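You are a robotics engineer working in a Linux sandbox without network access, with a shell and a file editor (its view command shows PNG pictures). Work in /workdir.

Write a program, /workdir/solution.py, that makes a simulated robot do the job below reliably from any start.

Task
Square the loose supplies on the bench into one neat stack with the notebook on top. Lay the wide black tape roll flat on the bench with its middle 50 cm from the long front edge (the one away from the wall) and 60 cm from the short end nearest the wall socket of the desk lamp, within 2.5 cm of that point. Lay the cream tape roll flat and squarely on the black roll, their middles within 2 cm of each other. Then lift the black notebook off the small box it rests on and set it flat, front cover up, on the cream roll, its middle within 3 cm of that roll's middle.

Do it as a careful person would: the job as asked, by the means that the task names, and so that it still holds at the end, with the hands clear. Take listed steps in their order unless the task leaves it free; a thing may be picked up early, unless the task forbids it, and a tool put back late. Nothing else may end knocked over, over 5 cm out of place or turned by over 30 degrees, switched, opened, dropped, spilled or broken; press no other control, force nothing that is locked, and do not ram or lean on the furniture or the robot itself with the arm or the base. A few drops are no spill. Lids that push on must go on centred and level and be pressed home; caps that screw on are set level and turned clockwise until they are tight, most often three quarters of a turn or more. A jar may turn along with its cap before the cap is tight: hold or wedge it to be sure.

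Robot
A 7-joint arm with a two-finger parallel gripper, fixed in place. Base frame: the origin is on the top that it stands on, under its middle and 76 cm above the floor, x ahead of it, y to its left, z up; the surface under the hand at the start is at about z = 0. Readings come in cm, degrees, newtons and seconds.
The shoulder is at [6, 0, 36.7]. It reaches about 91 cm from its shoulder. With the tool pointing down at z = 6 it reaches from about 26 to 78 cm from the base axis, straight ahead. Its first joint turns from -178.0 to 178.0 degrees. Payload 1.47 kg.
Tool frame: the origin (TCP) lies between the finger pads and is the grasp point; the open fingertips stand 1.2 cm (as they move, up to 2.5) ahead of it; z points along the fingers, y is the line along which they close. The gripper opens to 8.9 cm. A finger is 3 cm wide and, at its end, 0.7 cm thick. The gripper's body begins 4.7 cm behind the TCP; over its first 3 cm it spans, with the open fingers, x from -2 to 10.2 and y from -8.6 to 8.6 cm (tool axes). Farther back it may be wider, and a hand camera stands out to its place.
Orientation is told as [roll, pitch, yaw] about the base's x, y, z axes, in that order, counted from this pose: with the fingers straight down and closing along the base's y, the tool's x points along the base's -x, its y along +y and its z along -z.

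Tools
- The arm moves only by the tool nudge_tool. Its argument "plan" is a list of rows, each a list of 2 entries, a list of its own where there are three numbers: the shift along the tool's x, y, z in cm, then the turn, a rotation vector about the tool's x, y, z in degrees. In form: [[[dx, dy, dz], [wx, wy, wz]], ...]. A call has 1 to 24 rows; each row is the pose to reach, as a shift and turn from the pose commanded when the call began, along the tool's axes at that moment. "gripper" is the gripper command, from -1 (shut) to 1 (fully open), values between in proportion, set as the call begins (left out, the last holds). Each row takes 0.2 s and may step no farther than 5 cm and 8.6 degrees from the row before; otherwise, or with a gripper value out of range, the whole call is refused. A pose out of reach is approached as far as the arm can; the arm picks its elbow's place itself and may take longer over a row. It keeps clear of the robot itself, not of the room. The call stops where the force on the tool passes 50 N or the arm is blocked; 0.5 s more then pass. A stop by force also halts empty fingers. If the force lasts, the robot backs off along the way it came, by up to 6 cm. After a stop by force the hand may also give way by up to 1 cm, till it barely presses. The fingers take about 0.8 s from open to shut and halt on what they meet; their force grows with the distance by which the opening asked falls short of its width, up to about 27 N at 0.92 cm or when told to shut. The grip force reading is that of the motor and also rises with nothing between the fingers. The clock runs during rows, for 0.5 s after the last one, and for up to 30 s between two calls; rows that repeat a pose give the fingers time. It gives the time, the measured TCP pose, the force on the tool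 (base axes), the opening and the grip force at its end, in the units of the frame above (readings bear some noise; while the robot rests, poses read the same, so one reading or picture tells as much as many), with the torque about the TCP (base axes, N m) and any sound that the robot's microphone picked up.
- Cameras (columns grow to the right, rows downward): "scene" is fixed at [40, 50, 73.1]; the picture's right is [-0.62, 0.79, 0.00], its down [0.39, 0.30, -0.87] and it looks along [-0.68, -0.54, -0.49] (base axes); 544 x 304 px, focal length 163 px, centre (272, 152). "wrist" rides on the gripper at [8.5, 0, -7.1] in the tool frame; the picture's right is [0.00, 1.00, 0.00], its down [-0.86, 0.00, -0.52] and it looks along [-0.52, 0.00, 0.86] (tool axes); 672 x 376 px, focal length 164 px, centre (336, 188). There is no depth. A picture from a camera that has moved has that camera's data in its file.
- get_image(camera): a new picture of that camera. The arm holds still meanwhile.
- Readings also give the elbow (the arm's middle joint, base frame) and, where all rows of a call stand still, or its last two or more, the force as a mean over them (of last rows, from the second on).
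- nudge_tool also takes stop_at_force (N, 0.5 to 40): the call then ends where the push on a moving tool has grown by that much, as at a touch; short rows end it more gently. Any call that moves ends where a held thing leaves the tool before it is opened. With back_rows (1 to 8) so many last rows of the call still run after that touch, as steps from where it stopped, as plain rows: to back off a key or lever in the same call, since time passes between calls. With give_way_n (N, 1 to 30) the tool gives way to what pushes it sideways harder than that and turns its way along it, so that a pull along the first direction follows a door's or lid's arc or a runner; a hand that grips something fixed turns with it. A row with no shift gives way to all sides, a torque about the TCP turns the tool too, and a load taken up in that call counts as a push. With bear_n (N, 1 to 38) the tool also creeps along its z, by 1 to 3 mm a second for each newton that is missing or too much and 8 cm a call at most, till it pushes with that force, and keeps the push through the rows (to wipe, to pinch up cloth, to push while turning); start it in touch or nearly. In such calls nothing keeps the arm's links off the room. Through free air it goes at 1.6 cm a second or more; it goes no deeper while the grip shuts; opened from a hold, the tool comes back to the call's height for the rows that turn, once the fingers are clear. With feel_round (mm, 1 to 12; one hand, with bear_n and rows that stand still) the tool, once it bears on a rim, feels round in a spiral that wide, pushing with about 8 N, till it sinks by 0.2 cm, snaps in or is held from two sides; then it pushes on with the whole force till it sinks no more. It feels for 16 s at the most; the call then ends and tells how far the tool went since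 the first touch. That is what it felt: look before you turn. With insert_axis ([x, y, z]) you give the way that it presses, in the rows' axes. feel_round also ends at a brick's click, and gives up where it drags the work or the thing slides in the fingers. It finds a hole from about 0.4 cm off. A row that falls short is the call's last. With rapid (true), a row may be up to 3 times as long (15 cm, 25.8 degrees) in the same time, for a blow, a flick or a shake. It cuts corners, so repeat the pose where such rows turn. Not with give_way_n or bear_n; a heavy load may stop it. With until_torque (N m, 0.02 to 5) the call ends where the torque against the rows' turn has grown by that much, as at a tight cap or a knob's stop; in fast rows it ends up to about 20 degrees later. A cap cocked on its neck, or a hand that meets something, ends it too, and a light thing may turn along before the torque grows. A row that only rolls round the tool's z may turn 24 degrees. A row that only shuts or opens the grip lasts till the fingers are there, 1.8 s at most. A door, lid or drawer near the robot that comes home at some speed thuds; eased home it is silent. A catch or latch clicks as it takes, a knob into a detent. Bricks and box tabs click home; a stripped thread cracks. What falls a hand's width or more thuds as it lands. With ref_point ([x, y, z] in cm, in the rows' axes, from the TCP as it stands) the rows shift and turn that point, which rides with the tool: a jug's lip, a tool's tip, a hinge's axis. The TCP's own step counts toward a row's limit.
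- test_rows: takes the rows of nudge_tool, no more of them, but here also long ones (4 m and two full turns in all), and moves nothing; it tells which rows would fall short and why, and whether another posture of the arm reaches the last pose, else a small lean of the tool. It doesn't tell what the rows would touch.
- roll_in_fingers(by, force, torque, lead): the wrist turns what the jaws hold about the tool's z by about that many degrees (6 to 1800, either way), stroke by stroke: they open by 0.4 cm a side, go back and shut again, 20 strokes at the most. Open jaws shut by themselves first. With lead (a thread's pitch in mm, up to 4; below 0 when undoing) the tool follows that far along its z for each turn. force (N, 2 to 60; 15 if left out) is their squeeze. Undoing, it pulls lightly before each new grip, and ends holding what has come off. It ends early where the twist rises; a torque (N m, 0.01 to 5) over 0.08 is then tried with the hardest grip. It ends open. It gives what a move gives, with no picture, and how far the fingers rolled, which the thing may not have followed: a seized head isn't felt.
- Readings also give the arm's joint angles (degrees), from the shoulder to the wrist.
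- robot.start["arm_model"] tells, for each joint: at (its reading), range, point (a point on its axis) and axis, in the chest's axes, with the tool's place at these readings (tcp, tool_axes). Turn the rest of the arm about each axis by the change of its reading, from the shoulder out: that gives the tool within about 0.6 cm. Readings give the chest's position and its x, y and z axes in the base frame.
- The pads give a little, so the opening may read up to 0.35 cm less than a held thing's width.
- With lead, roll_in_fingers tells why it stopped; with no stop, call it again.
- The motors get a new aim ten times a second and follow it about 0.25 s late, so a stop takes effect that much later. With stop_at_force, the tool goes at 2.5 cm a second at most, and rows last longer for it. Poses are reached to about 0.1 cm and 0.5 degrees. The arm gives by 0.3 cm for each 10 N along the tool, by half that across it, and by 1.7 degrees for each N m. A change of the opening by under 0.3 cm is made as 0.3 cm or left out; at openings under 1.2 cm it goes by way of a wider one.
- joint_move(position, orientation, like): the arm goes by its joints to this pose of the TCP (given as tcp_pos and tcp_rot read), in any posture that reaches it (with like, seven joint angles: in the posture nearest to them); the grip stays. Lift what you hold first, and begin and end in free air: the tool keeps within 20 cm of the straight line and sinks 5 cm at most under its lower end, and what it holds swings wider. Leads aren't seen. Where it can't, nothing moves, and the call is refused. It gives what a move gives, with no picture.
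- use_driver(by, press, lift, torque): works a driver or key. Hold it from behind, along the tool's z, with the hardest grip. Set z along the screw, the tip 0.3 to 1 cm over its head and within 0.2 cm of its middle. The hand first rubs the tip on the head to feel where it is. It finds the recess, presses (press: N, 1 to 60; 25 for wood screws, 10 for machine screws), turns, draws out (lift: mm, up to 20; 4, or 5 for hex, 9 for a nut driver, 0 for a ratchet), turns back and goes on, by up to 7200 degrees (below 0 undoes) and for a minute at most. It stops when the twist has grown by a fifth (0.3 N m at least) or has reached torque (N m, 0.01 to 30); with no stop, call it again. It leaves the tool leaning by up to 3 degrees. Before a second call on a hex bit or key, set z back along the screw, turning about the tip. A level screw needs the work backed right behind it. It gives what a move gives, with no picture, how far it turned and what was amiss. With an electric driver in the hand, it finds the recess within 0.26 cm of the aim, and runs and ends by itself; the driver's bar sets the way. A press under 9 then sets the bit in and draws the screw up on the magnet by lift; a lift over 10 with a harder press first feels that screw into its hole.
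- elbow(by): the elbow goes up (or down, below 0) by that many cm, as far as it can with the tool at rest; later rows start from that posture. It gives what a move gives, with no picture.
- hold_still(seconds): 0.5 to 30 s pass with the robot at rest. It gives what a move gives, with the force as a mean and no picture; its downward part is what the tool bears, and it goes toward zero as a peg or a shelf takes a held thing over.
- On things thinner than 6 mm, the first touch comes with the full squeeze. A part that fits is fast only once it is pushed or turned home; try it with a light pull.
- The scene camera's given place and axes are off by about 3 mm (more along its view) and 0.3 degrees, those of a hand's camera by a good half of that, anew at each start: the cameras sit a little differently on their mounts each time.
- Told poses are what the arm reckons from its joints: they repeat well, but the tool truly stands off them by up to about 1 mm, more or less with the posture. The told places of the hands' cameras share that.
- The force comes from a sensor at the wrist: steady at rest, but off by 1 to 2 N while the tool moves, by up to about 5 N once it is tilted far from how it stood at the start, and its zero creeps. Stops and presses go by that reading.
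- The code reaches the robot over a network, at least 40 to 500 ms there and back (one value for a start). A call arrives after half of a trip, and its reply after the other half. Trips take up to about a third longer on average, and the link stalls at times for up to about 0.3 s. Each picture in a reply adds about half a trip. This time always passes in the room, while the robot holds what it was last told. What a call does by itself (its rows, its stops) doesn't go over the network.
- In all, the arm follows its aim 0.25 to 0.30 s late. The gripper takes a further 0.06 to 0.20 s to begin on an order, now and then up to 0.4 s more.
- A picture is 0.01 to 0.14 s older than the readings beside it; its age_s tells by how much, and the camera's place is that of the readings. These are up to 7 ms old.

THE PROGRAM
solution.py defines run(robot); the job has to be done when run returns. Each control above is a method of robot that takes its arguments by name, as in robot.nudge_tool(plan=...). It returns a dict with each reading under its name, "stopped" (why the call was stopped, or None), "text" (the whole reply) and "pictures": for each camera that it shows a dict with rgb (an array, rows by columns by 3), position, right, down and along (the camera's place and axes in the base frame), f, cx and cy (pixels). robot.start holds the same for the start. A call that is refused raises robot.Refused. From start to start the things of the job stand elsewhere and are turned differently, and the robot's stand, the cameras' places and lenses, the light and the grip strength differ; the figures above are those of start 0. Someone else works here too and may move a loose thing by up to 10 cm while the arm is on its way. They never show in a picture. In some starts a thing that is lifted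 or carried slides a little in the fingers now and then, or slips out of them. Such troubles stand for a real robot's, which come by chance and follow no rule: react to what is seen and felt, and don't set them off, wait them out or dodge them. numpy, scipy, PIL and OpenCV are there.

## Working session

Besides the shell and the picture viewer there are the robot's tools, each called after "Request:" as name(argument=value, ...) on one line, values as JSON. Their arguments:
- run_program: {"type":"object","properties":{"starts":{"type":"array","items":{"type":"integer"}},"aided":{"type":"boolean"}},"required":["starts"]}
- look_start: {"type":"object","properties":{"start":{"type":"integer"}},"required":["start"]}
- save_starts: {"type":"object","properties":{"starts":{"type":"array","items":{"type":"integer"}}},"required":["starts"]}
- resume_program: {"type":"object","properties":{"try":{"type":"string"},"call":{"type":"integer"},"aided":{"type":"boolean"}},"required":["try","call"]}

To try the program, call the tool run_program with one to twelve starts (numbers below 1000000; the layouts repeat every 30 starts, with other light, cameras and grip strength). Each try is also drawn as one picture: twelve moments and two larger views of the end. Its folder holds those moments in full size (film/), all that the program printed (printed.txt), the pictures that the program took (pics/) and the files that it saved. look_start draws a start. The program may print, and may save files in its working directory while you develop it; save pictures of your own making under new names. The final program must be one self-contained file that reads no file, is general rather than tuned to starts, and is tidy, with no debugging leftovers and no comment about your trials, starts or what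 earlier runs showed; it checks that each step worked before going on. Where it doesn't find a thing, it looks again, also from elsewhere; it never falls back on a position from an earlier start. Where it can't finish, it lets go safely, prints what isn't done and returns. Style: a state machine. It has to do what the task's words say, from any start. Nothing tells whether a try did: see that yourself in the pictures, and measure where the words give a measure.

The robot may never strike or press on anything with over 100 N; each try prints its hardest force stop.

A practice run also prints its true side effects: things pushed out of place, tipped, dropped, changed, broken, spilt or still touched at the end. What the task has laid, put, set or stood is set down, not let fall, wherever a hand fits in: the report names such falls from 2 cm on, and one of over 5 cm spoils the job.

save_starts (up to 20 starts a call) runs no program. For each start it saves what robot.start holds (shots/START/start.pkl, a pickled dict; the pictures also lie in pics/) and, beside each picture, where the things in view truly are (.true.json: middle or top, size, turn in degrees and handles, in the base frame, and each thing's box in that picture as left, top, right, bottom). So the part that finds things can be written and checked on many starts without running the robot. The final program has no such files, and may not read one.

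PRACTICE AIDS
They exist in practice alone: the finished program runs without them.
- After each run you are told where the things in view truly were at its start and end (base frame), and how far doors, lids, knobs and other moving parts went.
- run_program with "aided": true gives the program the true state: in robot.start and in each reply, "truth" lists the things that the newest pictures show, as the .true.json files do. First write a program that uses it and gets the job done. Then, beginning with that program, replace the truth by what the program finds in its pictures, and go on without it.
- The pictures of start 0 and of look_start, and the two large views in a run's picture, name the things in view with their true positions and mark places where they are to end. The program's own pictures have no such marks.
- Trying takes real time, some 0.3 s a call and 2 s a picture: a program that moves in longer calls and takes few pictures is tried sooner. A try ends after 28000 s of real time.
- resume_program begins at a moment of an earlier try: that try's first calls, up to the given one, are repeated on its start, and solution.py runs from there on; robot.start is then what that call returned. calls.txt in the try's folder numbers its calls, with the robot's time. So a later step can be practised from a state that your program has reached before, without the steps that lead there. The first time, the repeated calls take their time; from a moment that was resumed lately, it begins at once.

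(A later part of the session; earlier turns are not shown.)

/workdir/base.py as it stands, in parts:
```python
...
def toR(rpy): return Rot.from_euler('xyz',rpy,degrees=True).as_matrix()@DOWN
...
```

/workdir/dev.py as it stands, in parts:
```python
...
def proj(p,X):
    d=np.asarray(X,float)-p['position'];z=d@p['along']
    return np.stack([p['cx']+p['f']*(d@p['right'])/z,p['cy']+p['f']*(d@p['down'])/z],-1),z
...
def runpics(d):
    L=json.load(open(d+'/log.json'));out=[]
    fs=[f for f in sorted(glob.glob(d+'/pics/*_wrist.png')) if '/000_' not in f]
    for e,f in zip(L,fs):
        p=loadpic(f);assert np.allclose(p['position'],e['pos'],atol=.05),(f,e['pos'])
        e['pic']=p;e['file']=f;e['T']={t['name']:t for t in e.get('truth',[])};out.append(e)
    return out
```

View /workdir/pics/o1.png

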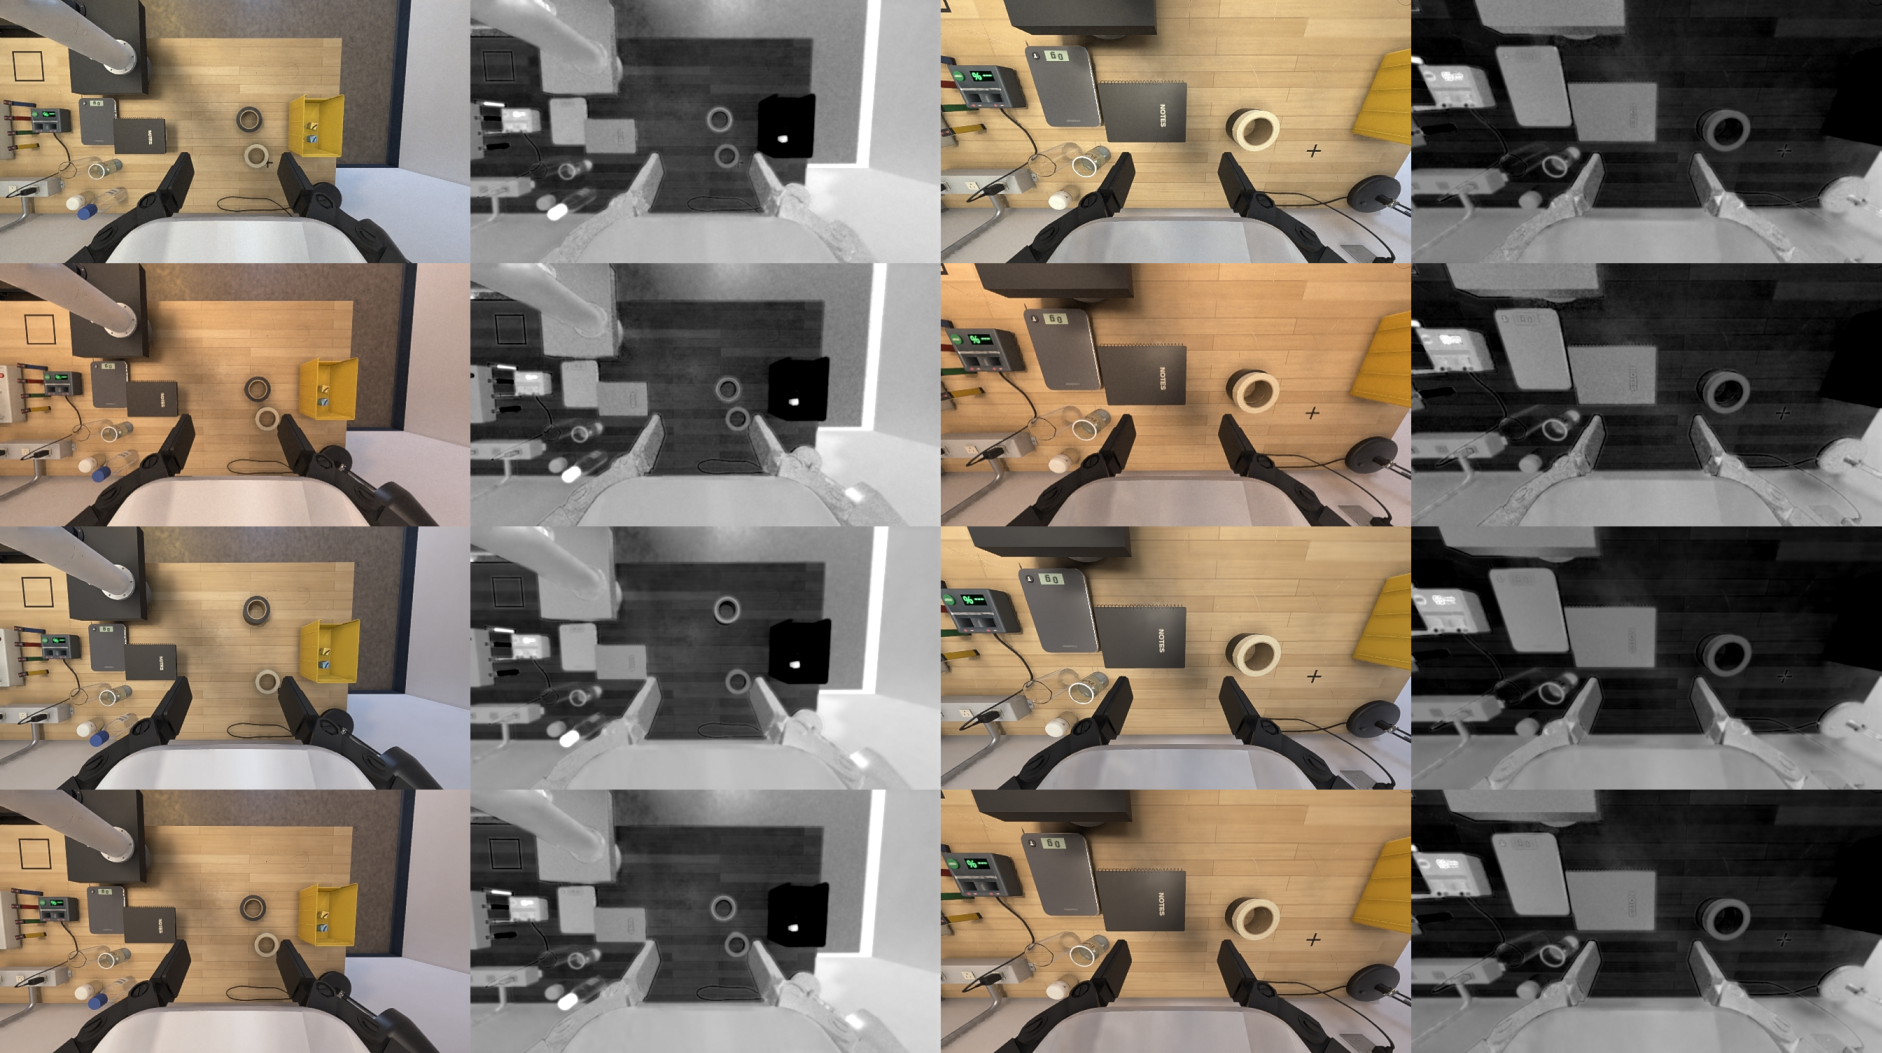

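```bash
mkdir -p /workdir/src; cd /workdir/src; cat > a_head.py <<'E'
"""Stack the black tape roll, the cream tape roll and the notebook at a measured spot of the bench.

Everything is found with the hand's camera. The rolls are taken by their walls from above. The
notebook is wider than the jaws, so a level hand pinches its faces where it overhangs the box.
Lengths are in cm, angles in degrees and forces in N; places are in the robot's base frame.
"""
from dataclasses import dataclass, field

import cv2
import numpy as np
from scipy.optimize import least_squares
from scipy.spatial.transform import Rotation

UP = np.array([0.0, 0.0, 1.0])


# ------------------------------------------------------------------ the things

@dataclass(frozen=True)
class RollKind:
    name: str
    outer: float        # radius of the roll
    band: float         # radius at which the tape's colour begins
    height: float
    dark: bool
    hole: float = 3.8   # radius of the hole

    @property
    def wall(self):
        """Radius of the middle of the wall."""
        return (self.outer + self.hole) / 2


BLACK = RollKind("black roll", outer=5.75, band=4.13, height=4.8, dark=True)
CREAM = RollKind("cream roll", outer=5.6, band=3.87, height=2.5, dark=False)
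STACK_HEIGHT = BLACK.height + CREAM.height
BOOK_HALF = np.array([10.5, 7.75])
BOOK_THICKNESS = 1.3
BOX_HALF = np.array([8.5, 4.9])
BOX_CORNER = 1.5
BOX_HEIGHT = 6.8


@dataclass
class Sighting:
    """Where a thing was seen: the middle of its upper face and its axes (z out of that face)."""
    top: np.ndarray
    axes: np.ndarray = field(default_factory=lambda: np.eye(3))
    quality: float = 0.0

    @property
    def xy(self):
        return self.top[:2]

    @property
    def tilt(self):
        return np.degrees(np.arccos(np.clip(self.axes[2, 2], -1, 1)))

    def place(self, local):
        return self.top + np.asarray(local, float) @ self.axes.T


# ------------------------------------------------------------------ geometry

def norm(v):
    return np.linalg.norm(v, axis=-1)


def at(xy, z):
    return np.array([xy[0], xy[1], z], float)


def heading(angle):
    """Level unit vector(s) at the given angle from the x axis."""
    a = np.radians(angle)
    return np.stack([np.cos(a), np.sin(a), np.zeros_like(a)], -1)


def bearing(v):
    return np.degrees(np.arctan2(v[1], v[0]))


def turn(vector):
    return Rotation.from_rotvec(vector, degrees=True).as_matrix()


def turn_between(a, b):
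    """The rotation vector, in the axes a, that turns a into b."""
    return Rotation.from_matrix(a.T @ b).as_rotvec(degrees=True)


def ramp(value, low, high):
    return np.clip((value - low) / (high - low), 0.0, 1.0)


def corners(xs, ys, zs):
    return np.array([[x, y, z] for x in xs for y in ys for z in zs], float)


def roll_solid(kind, seen, margin=0.0):
    rim = heading(np.arange(0, 360, 15)) * (kind.outer + margin)
    return seen.place(np.vstack([rim + margin * UP, rim - kind.height * UP]))


def book_solid(seen, margin=0.0):
    x, y = BOOK_HALF + margin
    return seen.place(corners((-x, x), (-y, y), (margin, -BOOK_THICKNESS - margin)))


E
cat > b_vision.py <<'E'
# ------------------------------------------------------------------ seeing

class View:
    """A picture of the hand's camera, as two measures that are zero on the bench's wood.

    grey is the log of blue over red and light the log of the brightness. Pixels that show the
    hand, or what it holds, are not free.
    """

    def __init__(self, picture, tcp, tool, opening):
        self.position = np.array(picture["position"], float)
        self.axes = np.array([picture["right"], picture["down"], picture["along"]], float)
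        self.focal = picture["f"]
        self.centre = np.array([picture["cx"], picture["cy"]]) - 0.5
        logs = np.log(cv2.GaussianBlur(picture["rgb"].astype(np.float32), (0, 0), 0.8) + 6)
        self.free = np.ones(logs.shape[:2], np.uint8)
        self._hide_hand(tcp, tool, opening)
        self.grey = logs[..., 2] - logs[..., 0]
        self.light = logs.mean(2)
        self._zero_on_wood()

    def _hide_hand(self, tcp, tool, opening):
        half = opening / 2
        parts = [corners((-2.3, 2.3), (-6, 6), (-4.5, -8))]
        for side in (-1, 1):
            parts.append(corners((-1.8, 1.8), side * np.array([half - 0.2, half + 1.2]),
                                 (fingertip(opening) + 0.2, -2)))
            parts.append(np.vstack([corners((-1.8, 1.8), side * np.array([half, half + 2.2]), [-1]),
                                    corners((-1.8, 1.8), side * np.array([0.5, half + 4.5]), (-5.5, -8))]))
        for part in parts:
            self.hide(tcp + part @ tool.T)

    def _zero_on_wood(self):
        """Take the wood's colour to be the commonest one on the bench's plane around the camera."""
        floor = Chart(self.position[:2] - 35, self.position[:2] + 35, 1.0).points(0.0)
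        grey, free = self.sample(self.grey, floor)
        light, _ = self.sample(self.light, floor)
        grey, light = grey[free], light[free]
        warm = grey < np.percentile(grey, 60)
        counts, bins = np.histogram(grey[warm], np.arange(-2.5, 0.5, 0.03))
        mode = bins[np.convolve(counts, np.ones(5), "same").argmax()]
        wood = np.abs(grey - mode) < 0.12
        self.grey -= np.median(grey[wood])
        self.light -= np.median(light[wood])

    def project(self, points):
        local = (np.asarray(points, float) - self.position) @ self.axes.T
        return self.centre + self.focal * local[..., :2] / np.maximum(local[..., 2:], 0.5)

    def hide(self, solid):
        """Rule out the pixels that this convex solid covers."""
        hull = cv2.convexHull(np.round(self.project(solid)).astype(np.int32))
        cv2.fillConvexPoly(self.free, hull, 0)

    def read(self, image, pixels):
        """The image's values at a 2-D array of pixels, and which of those are free."""
        pixels = np.clip(pixels, -10, 5000).astype(np.float32)
        return (cv2.remap(image, pixels, None, cv2.INTER_LINEAR),
                cv2.remap(self.free, pixels, None, cv2.INTER_NEAREST) > 0)

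    def sample(self, image, points):
        return self.read(image, self.project(points))


class Chart:
    """A level grid of square cells over part of the bench."""

    def __init__(self, low, high, cell):
        self.low, self.cell = np.asarray(low, float), cell
        self.xs = np.arange(low[0], high[0], cell)
        self.ys = np.arange(low[1], high[1], cell)

    def points(self, z):
        x, y = np.meshgrid(self.xs, self.ys)
        return np.stack([x, y, np.full_like(x, z)], -1)

    def lookup(self, layer, points):
        cells = np.round((points[..., :2] - self.low) / self.cell).astype(int)
        return layer[np.clip(cells[..., 1], 0, len(self.ys) - 1), np.clip(cells[..., 0], 0, len(self.xs) - 1)]


def match_shapes(view, evidence, z, near, span, shapes, count):
    """The best few (place, shape index) at height z where the evidence fills a shape and no more.

    A shape gives, for points about its middle, the signed distance from its outline.
    """
    cell, size = 0.4, 15.0
    chart = Chart(np.subtract(near, span + size), np.add(near, span + size), cell)
    points = chart.points(z)
    values, free = view.sample(evidence.astype(np.float32), points)
    layers = np.dstack([values * free, free]).astype(np.float32)
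    offsets = Chart((-37 * cell,) * 2, (37.5 * cell,) * 2, cell).points(0.0)

    def mean_over(zone):
        sums = cv2.filter2D(layers, -1, zone.astype(np.float32) / zone.sum(), borderType=cv2.BORDER_CONSTANT)
        return sums[..., 0] / np.maximum(sums[..., 1], 0.7)

    scores = []
    for shape in shapes:
        distance = shape(offsets)
        scores.append(mean_over((distance < -0.2) & (distance > -1.5)) - mean_over((distance > 0.3) & (distance < 1.3)))
    best, index = np.max(scores, 0), np.argmax(scores, 0)
    best[norm(points[..., :2] - near) > span] = 0
    found = []
    while len(found) < count and best.max() > 0.2:
        peak = np.unravel_index(best.argmax(), best.shape)
        found.append((points[peak], index[peak]))
        best[norm(points - points[peak]) < 4] = 0
    return found


@dataclass
class Edge:
    """Points of an outline in a thing's own axes, across which a measure drops towards `outward`."""
    points: np.ndarray
    tangents: np.ndarray
    outward: np.ndarray
    measure: str
    drop: float


def trace_edge(view, edge, seen, reach):
    """Look across the outline, `reach` cm either way, for the pixels at which the edge truly runs."""
    pixels = view.project(seen.place(edge.points))
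    along = view.project(seen.place(edge.points + 0.1 * edge.tangents)) - pixels
    out = view.project(seen.place(edge.points + 0.1 * edge.outward)) - pixels
    normal = np.c_[along[:, 1], -along[:, 0]] / np.maximum(norm(along), 1e-9)[:, None]
    normal *= np.where((normal * out).sum(1) < 0, -1, 1)[:, None]
    scale = view.focal / norm(seen.place(edge.points) - view.position)
    scale = np.maximum(scale, 10 * (normal * out).sum(1))
    shifts = np.maximum(reach * scale, 2.5)[:, None] * np.linspace(-1, 1, 41)
    line = pixels[:, None] + shifts[..., None] * normal[:, None]
    image = getattr(view, edge.measure)
    gap = np.maximum(1.5, 0.12 * scale)[:, None, None] * normal[:, None]
    inside, free_inside = view.read(image, line - gap)
    outside, free_outside = view.read(image, line + gap)
    free = free_inside & free_outside
    drop = np.where(free, (inside - outside) / edge.drop, 0)
    peak = (drop * (1 - 0.3 * np.linspace(-1, 1, 41) ** 2)).argmax(1)
    rows = np.arange(len(pixels))
    visible = free[:, 12:29].all(1)
    return line[rows, peak], normal / scale[:, None], visible, visible & (drop[rows, peak] > 1)


def fit_outline(views, edges, guess, slack):
    """Move a thing until its edges lie on those in the pictures.

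    slack is how far the guess may be off in x, y, z and about x, y, z. The result's quality is the
    share of the outline in view that has a clear edge on it.
    """
    slack = np.array(slack, float)
    loose = slack > 0

    def moved(x):
        change = np.zeros(6)
        change[loose] = x * slack[loose]
        return Sighting(guess.top + change[:3], turn(change[3:]) @ guess.axes)

    x = np.zeros(loose.sum())
    for reach in (1.2, 0.8, 0.5, 0.4):
        traces = [(view, edge, *trace_edge(view, edge, moved(x), reach)) for view in views for edge in edges]

        def misfit(x):
            seen = moved(x)
            return np.concatenate([((view.project(seen.place(edge.points)) - pixels) * normal).sum(1)[clear]
                                   for view, edge, pixels, normal, _, clear in traces])

        x = least_squares(lambda x: np.r_[misfit(x), 0.1 * x], x, loss="soft_l1", f_scale=0.1, max_nfev=15).x
    seen = moved(x)
    visible = sum(trace[4].sum() for trace in traces)
    least = 0.3 * len(views) * sum(len(edge.points) for edge in edges)
    seen.quality = (np.abs(misfit(x)) < 0.25).sum() / max(visible, least)
    return seen


def roll_edges(kind):
    out = heading(np.arange(0, 360, 7.5))
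    along = np.cross(UP, out)
    inner = Edge(out * kind.band, along, out, "light", 0.2) if kind.dark else \
        Edge(out * kind.band, along, -out, "grey", 0.05)
    return [inner, Edge(out * (kind.outer - 0.1), along, out, "grey", 0.05)]


def book_edges():
    points, out = [], []
    for side in (0, 90, 180, 270):
        normal, along = heading(side), heading(side + 90)
        for share in np.linspace(-0.85, 0.85, 14):
            points.append((normal + share * along) * at(BOOK_HALF, 0))
            out.append(normal)
    return [Edge(np.array(points), np.cross(UP, out), np.array(out), "grey", 0.07)]


def roll_evidence(view, kind):
    if kind.dark:
        return ramp(view.grey, 0.05, 0.2) * ramp(-view.light, 0.3, 0.6)
    return ramp(view.grey, 0.05, 0.14) * ramp(view.light, -0.55, -0.3)


def has_colour(view, kind, seen):
    """Whether most of the roll's upper face has that roll's colour."""
    face = seen.place(heading(np.arange(0, 360, 10))[None] * (kind.outer + kind.band) / 2)
    values, free = view.sample(roll_evidence(view, kind), face)
    return free.sum() >= 9 and values[free].mean() > 0.5


def find_roll(view, kind, near, span, rests):
    """A roll that lies flat within `span` of `near`, on a support of one of the heights `rests`."""
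    def ring(points):
        return np.maximum(norm(points) - kind.outer, kind.band - norm(points))

    found = []
    for rest in rests:
        for place, _ in match_shapes(view, roll_evidence(view, kind), rest + kind.height, near, span, [ring], 3):
            seen = fit_outline([view], roll_edges(kind), Sighting(place), (2, 2, 0, 0, 0, 0))
            if seen.quality > 0.65 and has_colour(view, kind, seen):
                found.append(seen)
    return max(found, key=lambda seen: seen.quality, default=None)


def find_books(view, near, span, rests):
    """Flat grey rectangles of the notebook's size on supports of the heights `rests`, best first."""
    def rectangle(yaw):
        return lambda points: (np.abs(points @ turn(yaw * UP))[..., :2] - BOOK_HALF).max(-1)

    yaws = np.arange(-90, 90, 5)
    evidence = ramp(view.grey, 0.1, 0.25) * ramp(-view.light, -0.3, 0.0)
    found = []
    for rest in rests:
        for place, index in match_shapes(view, evidence, rest + BOOK_THICKNESS, near, span,
                                         [rectangle(yaw) for yaw in yaws], 3):
            guess = Sighting(place, turn(yaws[index] * UP))
            found.append(fit_outline([view], book_edges(), guess, (2, 2, 0, 0, 0, 8)))
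    return sorted((seen for seen in found if seen.quality > 0.55), key=lambda seen: -seen.quality)


def wood_limits(view, origins, direction, length):
    """Walking over the bench from each origin, the points at which wood gives way to floor or wall."""
    steps = np.arange(0, length, 0.1)
    points = origins[:, None] + steps[:, None] * direction
    grey, free = view.sample(view.grey, points)
    limits = []
    for line, values, seen in zip(points, grey, free):
        wood = np.flatnonzero(seen & (np.abs(values) < 0.1))
        wood = wood[(wood > 40) & (wood < len(steps) - 50)]
        if not len(wood):
            continue
        last = wood[-1]
        before, beyond = values[last - 40:last - 8], values[last + 15:last + 45]
        if not seen[last - 40:last + 45].all() or np.abs(before).max() > 0.15 or beyond.min() < 0.12:
            continue
        halfway = (np.median(before) + np.median(beyond[:10])) / 2
        limits.append(line[last - 8 + np.argmax(values[last - 8:last + 45] > halfway), :2])
    return np.array(limits).reshape(-1, 2)


def straight_line(points, angles):
    """The line (unit normal, offset) that most points lie on, with its normal near one of the angles."""
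    if len(points) < 8:
        return None
    offsets = heading(angles)[:, :2] @ points.T
    close = np.abs(offsets[:, :, None] - offsets[:, None]) < 0.4
    angle, pivot = np.unravel_index(close.sum(2).argmax(), offsets.shape)
    members, normal = points[close[angle, pivot]], heading(angles[angle])[:2]
    if len(members) < 8:
        return None
    if len(angles) > 1:
        fitted = np.linalg.svd(members - members.mean(0))[2][1]
        normal = fitted * np.sign(fitted @ normal)
    return normal, np.median(members @ normal)


@dataclass
class Bench:
    """The corner between the front edge and the lamp's end, and unit vectors out over each."""
    corner: np.ndarray
    front: np.ndarray
    end: np.ndarray

    def point(self, from_front, from_end):
        return self.corner - from_front * self.front - from_end * self.end

    def inset(self, points):
        """How far points lie inside the nearer of the two edges."""
        offsets = self.corner - points[..., :2]
        return np.minimum(offsets @ self.front, offsets @ self.end)


def find_bench(view):
    """The bench's corner. The arm's stand has the front edge on its left and the lamp's end ahead."""
    origins = at(view.position, 0) + np.arange(-35, 45)[:, None] * heading(0) - 15 * heading(90)
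    front = straight_line(wood_limits(view, origins, heading(90), 80), np.arange(65, 115, 0.25))
    if front is None:
        return None
    out, offset = front
    ahead = bearing(out) - 90
    start = view.position[:2] + (offset - view.position[:2] @ out) * out
    origins = at(start, 0) - np.arange(2, 60, 0.75)[:, None] * at(out, 0)
    end = straight_line(wood_limits(view, origins, heading(ahead), 110), np.array([ahead]))
    if end is None:
        return None
    return Bench(offset * out + end[1] * end[0], out, end[0])


E
cat > /workdir/tv.py <<'E'
import sys,time;sys.path.insert(0,'/workdir')
from dev import *
src=''.join(open(f'/workdir/src/{n}.py').read() for n in ('a_head','b_vision'))
src+='''
def fingertip(opening): return 1.2+1.3*np.sqrt(max(0,1-(opening/8.9)**2))
'''
exec(src)
from base import toR
def mk(e): return View(e['pic'],np.array(e['tcp']),toR(e['rot']),e['w'])
E
cd /workdir; python3 - <<'E'
exec(open('/workdir/tv.py').read())
np.set_printoptions(precision=2,suppress=True,linewidth=200)
import collections
R=collections.defaultdict(list);t0=time.time()
for i in range(12):
    P=runpics(f'/workdir/runs/007_start{i}');k=collections.Counter()
    for e in P:
        tag=e['tag']+str(k[e['tag']]);k[e['tag']]+=1
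        v=mk(e)
        if tag=='survey0':
            b=find_bench(v);x0=e['T']['notebook']['centre'][0];R['goal'].append([*(b.point(50,60)-[x0+30,-35]),bearing(b.end)])
        for kind,n in ((BLACK,'duct tape'),(CREAM,'masking tape')):
            if n in e['T'] and tag[:-1] in('survey','above','pre','placed','nb'):
                t=e['T'][n];rest=0 if t['centre'][2]<3 else 4.8
                if kind.dark and tag in('placed1','nb0'):continue
                s=find_roll(v,kind,np.array([50,-28.]),45,[0] if kind.dark else [0,4.8])
                R[tag+n[:4]].append([*(s.top-t['centre']-[0,0,kind.height/2]),s.quality] if s else [np.nan]*4)
        if tag in('survey0','nb0','level high0','final0','nb placed0') and 'notebook' in e['T']:
            t=e['T']['notebook'];S=find_books(v,np.array([30,-30.]),35,[6.8] if tag[:2] in('su','le') or tag=='nb0' else [7.3])
            s=S[0] if S else None
            R[tag+'book'].append([*(s.xy-t['centre'][:2]),(bearing(s.axes[:,0])-t['yaw'])%180-90,s.quality,S[1].quality if len(S)>1 else 0] if s else [np.nan]*5)
print(time.time()-t0)
for k,v in R.items():
    v=np.array(v);print(k,len(v),'miss',np.isnan(v[:,0]).sum(),'mean',np.nanmean(v,0),'min',np.nanmin(v,0),'max',np.nanmax(v,0))
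E
```

```text
39.548890829086304
goal 12 miss 0 mean [-0.16 -0.16 -0.17] min [-0.84 -0.72 -0.42] max [0.76 0.31 0.25]
survey0duct 12 miss 0 mean [-0.   -0.14  0.    0.74] min [-0.35 -0.3   0.    0.68] max [0.19 0.07 0.   0.86]
survey0mask 12 miss 0 mean [-0.18  0.12  0.35  0.89] min [-1.57 -0.22 -0.05  0.73] max [0.24 1.04 4.75 1.  ]
survey0book 12 miss 1 mean [  3.02  -3.71 -24.26   0.6    0.  ] min [  2.46  -3.98 -89.99   0.56   0.  ] max [ 3.44 -3.49 89.94  0.62  0.  ]
above0duct 12 miss 0 mean [0.   0.01 0.   0.94] min [-0.22 -0.16  0.    0.77] max [0.19 0.16 0.   1.  ]
above0mask 12 miss 0 mean [-0.05  0.14 -0.05  0.91] min [-0.4  -0.16 -0.05  0.84] max [ 0.25  0.57 -0.05  0.96]
pre0duct 12 miss 0 mean [-0.14  0.08  0.    0.93] min [-1.04 -0.2   0.    0.78] max [0.68 0.43 0.   1.  ]
pre0mask 12 miss 7 mean [-0.03  0.19 -0.05  0.85] min [-0.23 -0.22 -0.05  0.73] max [ 0.11  0.46 -0.05  1.  ]
placed0duct 12 miss 0 mean [ 0.04 -0.01  0.    0.91] min [-0.21 -0.19  0.    0.68] max [0.22 0.15 0.   1.  ]
placed0mask 12 miss 0 mean [-0.1  -0.04 -0.05  0.89] min [-0.4  -0.25 -0.05  0.83] max [ 0.24  0.08 -0.05  0.92]
above1duct 12 miss 0 mean [ 0.21 -0.02  0.    0.95] min [-0.23 -0.25  0.    0.81] max [0.52 0.18 0.   1.  ]
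above1mask 12 miss 0 mean [-0.01 -0.04 -0.05  0.91] min [-0.26 -0.2  -0.05  0.89] max [ 0.2   0.1  -0.05  0.94]
pre1duct 12 miss 0 mean [0.26 0.02 0.   0.94] min [-0.28 -0.18  0.    0.77] max [0.74 0.21 0.   1.  ]
pre1mask 12 miss 0 mean [-0.06 -0.04 -0.05  0.86] min [-0.29 -0.24 -0.05  0.77] max [ 0.12  0.12 -0.05  0.9 ]
placed1mask 12 miss 0 mean [-0.01 -0.05 -0.05  0.9 ] min [-0.31 -0.28 -0.05  0.81] max [ 0.25  0.1  -0.05  0.95]
nb0mask 12 miss 0 mean [-0.11 -0.02 -0.05  0.95] min [-0.57 -0.26 -0.05  0.88] max [ 0.27  0.17 -0.05  0.99]
nb0book 12 miss 8 mean [-0.13 -0.46  1.06  0.65  0.  ] min [-0.32 -0.62  0.23  0.6   0.  ] max [ 0.05 -0.33  1.64  0.75  0.  ]
level high0book 12 miss 1 mean [0.6  1.16 1.57 0.64 0.21] min [ 0.25  0.31 -0.07  0.57  0.  ] max [0.94 1.76 2.91 0.84 0.65]
nb placed0book 12 miss 5 mean [ 0.03  0.64 -0.15  0.72  0.09] min [-0.21  0.45 -0.73  0.62  0.  ] max [0.33 0.78 0.35 0.77 0.61]
final0book 12 miss 4 mean [-46.94   9.68 -58.01   0.62   0.  ] min [-47.51   9.15 -58.98   0.59   0.  ] max [-46.15  11.53 -56.52   0.62   0.  ]
```

```bash
cd /workdir; ls; cat src/a_head.py; cat src/b_vision.py
```

```text
base.py
dev.py
dist.py
kin.py
mont.py
pics
runs
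shots
solution.py
src
start0
tab.py
tv.py
"""Stack the black tape roll, the cream tape roll and the notebook at a measured spot of the bench.

Everything is found with the hand's camera. The rolls are taken by their walls from above. The
notebook is wider than the jaws, so a level hand pinches its faces where it overhangs the box.
Lengths are in cm, angles in degrees and forces in N; places are in the robot's base frame.
"""
from dataclasses import dataclass, field

import cv2
import numpy as np
from scipy.optimize import least_squares
from scipy.spatial.transform import Rotation

UP = np.array([0.0, 0.0, 1.0])


# ------------------------------------------------------------------ the things

@dataclass(frozen=True)
class RollKind:
    name: str
    outer: float        # radius of the roll
    band: float         # radius at which the tape's colour begins
    height: float
    dark: bool
    hole: float = 3.8   # radius of the hole

    @property
    def wall(self):
        """Radius of the middle of the wall."""
        return (self.outer + self.hole) / 2


BLACK = RollKind("black roll", outer=5.75, band=4.13, height=4.8, dark=True)
CREAM = RollKind("cream roll", outer=5.6, band=3.87, height=2.5, dark=False)
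STACK_HEIGHT = BLACK.height + CREAM.height
BOOK_HALF = np.array([10.5, 7.75])
BOOK_THICKNESS = 1.3
BOX_HALF = np.array([8.5, 4.9])
BOX_CORNER = 1.5
BOX_HEIGHT = 6.8


@dataclass
class Sighting:
    """Where a thing was seen: the middle of its upper face and its axes (z out of that face)."""
    top: np.ndarray
    axes: np.ndarray = field(default_factory=lambda: np.eye(3))
    quality: float = 0.0

    @property
    def xy(self):
        return self.top[:2]

    @property
    def tilt(self):
        return np.degrees(np.arccos(np.clip(self.axes[2, 2], -1, 1)))

    def place(self, local):
        return self.top + np.asarray(local, float) @ self.axes.T


# ------------------------------------------------------------------ geometry

def norm(v):
    return np.linalg.norm(v, axis=-1)


def at(xy, z):
    return np.array([xy[0], xy[1], z], float)


def heading(angle):
    """Level unit vector(s) at the given angle from the x axis."""
    a = np.radians(angle)
    return np.stack([np.cos(a), np.sin(a), np.zeros_like(a)], -1)


def bearing(v):
    return np.degrees(np.arctan2(v[1], v[0]))


def turn(vector):
    return Rotation.from_rotvec(vector, degrees=True).as_matrix()


def turn_between(a, b):
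    """The rotation vector, in the axes a, that turns a into b."""
    return Rotation.from_matrix(a.T @ b).as_rotvec(degrees=True)


def ramp(value, low, high):
    return np.clip((value - low) / (high - low), 0.0, 1.0)


def corners(xs, ys, zs):
    return np.array([[x, y, z] for x in xs for y in ys for z in zs], float)


def roll_solid(kind, seen, margin=0.0):
    rim = heading(np.arange(0, 360, 15)) * (kind.outer + margin)
    return seen.place(np.vstack([rim + margin * UP, rim - kind.height * UP]))


def book_solid(seen, margin=0.0):
    x, y = BOOK_HALF + margin
    return seen.place(corners((-x, x), (-y, y), (margin, -BOOK_THICKNESS - margin)))


# ------------------------------------------------------------------ seeing

class View:
    """A picture of the hand's camera, as two measures that are zero on the bench's wood.

    grey is the log of blue over red and light the log of the brightness. Pixels that show the
    hand, or what it holds, are not free.
    """

    def __init__(self, picture, tcp, tool, opening):
        self.position = np.array(picture["position"], float)
        self.axes = np.array([picture["right"], picture["down"], picture["along"]], float)
        self.focal = picture["f"]
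        self.centre = np.array([picture["cx"], picture["cy"]]) - 0.5
        logs = np.log(cv2.GaussianBlur(picture["rgb"].astype(np.float32), (0, 0), 0.8) + 6)
        self.free = np.ones(logs.shape[:2], np.uint8)
        self._hide_hand(tcp, tool, opening)
        self.grey = logs[..., 2] - logs[..., 0]
        self.light = logs.mean(2)
        self._zero_on_wood()

    def _hide_hand(self, tcp, tool, opening):
        half = opening / 2
        parts = [corners((-2.3, 2.3), (-6, 6), (-4.5, -8))]
        for side in (-1, 1):
            parts.append(corners((-1.8, 1.8), side * np.array([half - 0.2, half + 1.2]),
                                 (fingertip(opening) + 0.2, -2)))
            parts.append(np.vstack([corners((-1.8, 1.8), side * np.array([half, half + 2.2]), [-1]),
                                    corners((-1.8, 1.8), side * np.array([0.5, half + 4.5]), (-5.5, -8))]))
        for part in parts:
            self.hide(tcp + part @ tool.T)

    def _zero_on_wood(self):
        """Take the wood's colour to be the commonest one on the bench's plane around the camera."""
        floor = Chart(self.position[:2] - 35, self.position[:2] + 35, 1.0).points(0.0)
        grey, free = self.sample(self.grey, floor)
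        light, _ = self.sample(self.light, floor)
        grey, light = grey[free], light[free]
        warm = grey < np.percentile(grey, 60)
        counts, bins = np.histogram(grey[warm], np.arange(-2.5, 0.5, 0.03))
        mode = bins[np.convolve(counts, np.ones(5), "same").argmax()]
        wood = np.abs(grey - mode) < 0.12
        self.grey -= np.median(grey[wood])
        self.light -= np.median(light[wood])

    def project(self, points):
        local = (np.asarray(points, float) - self.position) @ self.axes.T
        return self.centre + self.focal * local[..., :2] / np.maximum(local[..., 2:], 0.5)

    def hide(self, solid):
        """Rule out the pixels that this convex solid covers."""
        hull = cv2.convexHull(np.round(self.project(solid)).astype(np.int32))
        cv2.fillConvexPoly(self.free, hull, 0)

    def read(self, image, pixels):
        """The image's values at a 2-D array of pixels, and which of those are free."""
        pixels = np.clip(pixels, -10, 5000).astype(np.float32)
        return (cv2.remap(image, pixels, None, cv2.INTER_LINEAR),
                cv2.remap(self.free, pixels, None, cv2.INTER_NEAREST) > 0)

    def sample(self, image, points):
        return self.read(image, self.project(points))


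class Chart:
    """A level grid of square cells over part of the bench."""

    def __init__(self, low, high, cell):
        self.low, self.cell = np.asarray(low, float), cell
        self.xs = np.arange(low[0], high[0], cell)
        self.ys = np.arange(low[1], high[1], cell)

    def points(self, z):
        x, y = np.meshgrid(self.xs, self.ys)
        return np.stack([x, y, np.full_like(x, z)], -1)

    def lookup(self, layer, points):
        cells = np.round((points[..., :2] - self.low) / self.cell).astype(int)
        return layer[np.clip(cells[..., 1], 0, len(self.ys) - 1), np.clip(cells[..., 0], 0, len(self.xs) - 1)]


def match_shapes(view, evidence, z, near, span, shapes, count):
    """The best few (place, shape index) at height z where the evidence fills a shape and no more.

    A shape gives, for points about its middle, the signed distance from its outline.
    """
    cell, size = 0.4, 15.0
    chart = Chart(np.subtract(near, span + size), np.add(near, span + size), cell)
    points = chart.points(z)
    values, free = view.sample(evidence.astype(np.float32), points)
    layers = np.dstack([values * free, free]).astype(np.float32)
    offsets = Chart((-37 * cell,) * 2, (37.5 * cell,) * 2, cell).points(0.0)

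    def mean_over(zone):
        sums = cv2.filter2D(layers, -1, zone.astype(np.float32) / zone.sum(), borderType=cv2.BORDER_CONSTANT)
        return sums[..., 0] / np.maximum(sums[..., 1], 0.7)

    scores = []
    for shape in shapes:
        distance = shape(offsets)
        scores.append(mean_over((distance < -0.2) & (distance > -1.5)) - mean_over((distance > 0.3) & (distance < 1.3)))
    best, index = np.max(scores, 0), np.argmax(scores, 0)
    best[norm(points[..., :2] - near) > span] = 0
    found = []
    while len(found) < count and best.max() > 0.2:
        peak = np.unravel_index(best.argmax(), best.shape)
        found.append((points[peak], index[peak]))
        best[norm(points - points[peak]) < 4] = 0
    return found


@dataclass
class Edge:
    """Points of an outline in a thing's own axes, across which a measure drops towards `outward`."""
    points: np.ndarray
    tangents: np.ndarray
    outward: np.ndarray
    measure: str
    drop: float


def trace_edge(view, edge, seen, reach):
    """Look across the outline, `reach` cm either way, for the pixels at which the edge truly runs."""
    pixels = view.project(seen.place(edge.points))
    along = view.project(seen.place(edge.points + 0.1 * edge.tangents)) - pixels
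    out = view.project(seen.place(edge.points + 0.1 * edge.outward)) - pixels
    normal = np.c_[along[:, 1], -along[:, 0]] / np.maximum(norm(along), 1e-9)[:, None]
    normal *= np.where((normal * out).sum(1) < 0, -1, 1)[:, None]
    scale = view.focal / norm(seen.place(edge.points) - view.position)
    scale = np.maximum(scale, 10 * (normal * out).sum(1))
    shifts = np.maximum(reach * scale, 2.5)[:, None] * np.linspace(-1, 1, 41)
    line = pixels[:, None] + shifts[..., None] * normal[:, None]
    image = getattr(view, edge.measure)
    gap = np.maximum(1.5, 0.12 * scale)[:, None, None] * normal[:, None]
    inside, free_inside = view.read(image, line - gap)
    outside, free_outside = view.read(image, line + gap)
    free = free_inside & free_outside
    drop = np.where(free, (inside - outside) / edge.drop, 0)
    peak = (drop * (1 - 0.3 * np.linspace(-1, 1, 41) ** 2)).argmax(1)
    rows = np.arange(len(pixels))
    visible = free[:, 12:29].all(1)
    return line[rows, peak], normal / scale[:, None], visible, visible & (drop[rows, peak] > 1)


def fit_outline(views, edges, guess, slack):
    """Move a thing until its edges lie on those in the pictures.

    slack is how far the guess may be off in x, y, z and about x, y, z. The result's quality is the
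    share of the outline in view that has a clear edge on it.
    """
    slack = np.array(slack, float)
    loose = slack > 0

    def moved(x):
        change = np.zeros(6)
        change[loose] = x * slack[loose]
        return Sighting(guess.top + change[:3], turn(change[3:]) @ guess.axes)

    x = np.zeros(loose.sum())
    for reach in (1.2, 0.8, 0.5, 0.4):
        traces = [(view, edge, *trace_edge(view, edge, moved(x), reach)) for view in views for edge in edges]

        def misfit(x):
            seen = moved(x)
            return np.concatenate([((view.project(seen.place(edge.points)) - pixels) * normal).sum(1)[clear]
                                   for view, edge, pixels, normal, _, clear in traces])

        x = least_squares(lambda x: np.r_[misfit(x), 0.1 * x], x, loss="soft_l1", f_scale=0.1, max_nfev=15).x
    seen = moved(x)
    visible = sum(trace[4].sum() for trace in traces)
    least = 0.3 * len(views) * sum(len(edge.points) for edge in edges)
    seen.quality = (np.abs(misfit(x)) < 0.25).sum() / max(visible, least)
    return seen


def roll_edges(kind):
    out = heading(np.arange(0, 360, 7.5))
    along = np.cross(UP, out)
    inner = Edge(out * kind.band, along, out, "light", 0.2) if kind.dark else \
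        Edge(out * kind.band, along, -out, "grey", 0.05)
    return [inner, Edge(out * (kind.outer - 0.1), along, out, "grey", 0.05)]


def book_edges():
    points, out = [], []
    for side in (0, 90, 180, 270):
        normal, along = heading(side), heading(side + 90)
        for share in np.linspace(-0.85, 0.85, 14):
            points.append((normal + share * along) * at(BOOK_HALF, 0))
            out.append(normal)
    return [Edge(np.array(points), np.cross(UP, out), np.array(out), "grey", 0.07)]


def roll_evidence(view, kind):
    if kind.dark:
        return ramp(view.grey, 0.05, 0.2) * ramp(-view.light, 0.3, 0.6)
    return ramp(view.grey, 0.05, 0.14) * ramp(view.light, -0.55, -0.3)


def has_colour(view, kind, seen):
    """Whether most of the roll's upper face has that roll's colour."""
    face = seen.place(heading(np.arange(0, 360, 10))[None] * (kind.outer + kind.band) / 2)
    values, free = view.sample(roll_evidence(view, kind), face)
    return free.sum() >= 9 and values[free].mean() > 0.5


def find_roll(view, kind, near, span, rests):
    """A roll that lies flat within `span` of `near`, on a support of one of the heights `rests`."""
    def ring(points):
        return np.maximum(norm(points) - kind.outer, kind.band - norm(points))

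    found = []
    for rest in rests:
        for place, _ in match_shapes(view, roll_evidence(view, kind), rest + kind.height, near, span, [ring], 3):
            seen = fit_outline([view], roll_edges(kind), Sighting(place), (2, 2, 0, 0, 0, 0))
            if seen.quality > 0.65 and has_colour(view, kind, seen):
                found.append(seen)
    return max(found, key=lambda seen: seen.quality, default=None)


def find_books(view, near, span, rests):
    """Flat grey rectangles of the notebook's size on supports of the heights `rests`, best first."""
    def rectangle(yaw):
        return lambda points: (np.abs(points @ turn(yaw * UP))[..., :2] - BOOK_HALF).max(-1)

    yaws = np.arange(-90, 90, 5)
    evidence = ramp(view.grey, 0.1, 0.25) * ramp(-view.light, -0.3, 0.0)
    found = []
    for rest in rests:
        for place, index in match_shapes(view, evidence, rest + BOOK_THICKNESS, near, span,
                                         [rectangle(yaw) for yaw in yaws], 3):
            guess = Sighting(place, turn(yaws[index] * UP))
            found.append(fit_outline([view], book_edges(), guess, (2, 2, 0, 0, 0, 8)))
    return sorted((seen for seen in found if seen.quality > 0.55), key=lambda seen: -seen.quality)


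def wood_limits(view, origins, direction, length):
    """Walking over the bench from each origin, the points at which wood gives way to floor or wall."""
    steps = np.arange(0, length, 0.1)
    points = origins[:, None] + steps[:, None] * direction
    grey, free = view.sample(view.grey, points)
    limits = []
    for line, values, seen in zip(points, grey, free):
        wood = np.flatnonzero(seen & (np.abs(values) < 0.1))
        wood = wood[(wood > 40) & (wood < len(steps) - 50)]
        if not len(wood):
            continue
        last = wood[-1]
        before, beyond = values[last - 40:last - 8], values[last + 15:last + 45]
        if not seen[last - 40:last + 45].all() or np.abs(before).max() > 0.15 or beyond.min() < 0.12:
            continue
        halfway = (np.median(before) + np.median(beyond[:10])) / 2
        limits.append(line[last - 8 + np.argmax(values[last - 8:last + 45] > halfway), :2])
    return np.array(limits).reshape(-1, 2)


def straight_line(points, angles):
    """The line (unit normal, offset) that most points lie on, with its normal near one of the angles."""
    if len(points) < 8:
        return None
    offsets = heading(angles)[:, :2] @ points.T
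    close = np.abs(offsets[:, :, None] - offsets[:, None]) < 0.4
    angle, pivot = np.unravel_index(close.sum(2).argmax(), offsets.shape)
    members, normal = points[close[angle, pivot]], heading(angles[angle])[:2]
    if len(members) < 8:
        return None
    if len(angles) > 1:
        fitted = np.linalg.svd(members - members.mean(0))[2][1]
        normal = fitted * np.sign(fitted @ normal)
    return normal, np.median(members @ normal)


@dataclass
class Bench:
    """The corner between the front edge and the lamp's end, and unit vectors out over each."""
    corner: np.ndarray
    front: np.ndarray
    end: np.ndarray

    def point(self, from_front, from_end):
        return self.corner - from_front * self.front - from_end * self.end

    def inset(self, points):
        """How far points lie inside the nearer of the two edges."""
        offsets = self.corner - points[..., :2]
        return np.minimum(offsets @ self.front, offsets @ self.end)


def find_bench(view):
    """The bench's corner. The arm's stand has the front edge on its left and the lamp's end ahead."""
    origins = at(view.position, 0) + np.arange(-35, 45)[:, None] * heading(0) - 15 * heading(90)
    front = straight_line(wood_limits(view, origins, heading(90), 80), np.arange(65, 115, 0.25))
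    if front is None:
        return None
    out, offset = front
    ahead = bearing(out) - 90
    start = view.position[:2] + (offset - view.position[:2] @ out) * out
    origins = at(start, 0) - np.arange(2, 60, 0.75)[:, None] * at(out, 0)
    end = straight_line(wood_limits(view, origins, heading(ahead), 110), np.array([ahead]))
    if end is None:
        return None
    return Bench(offset * out + end[1] * end[0], out, end[0])
```

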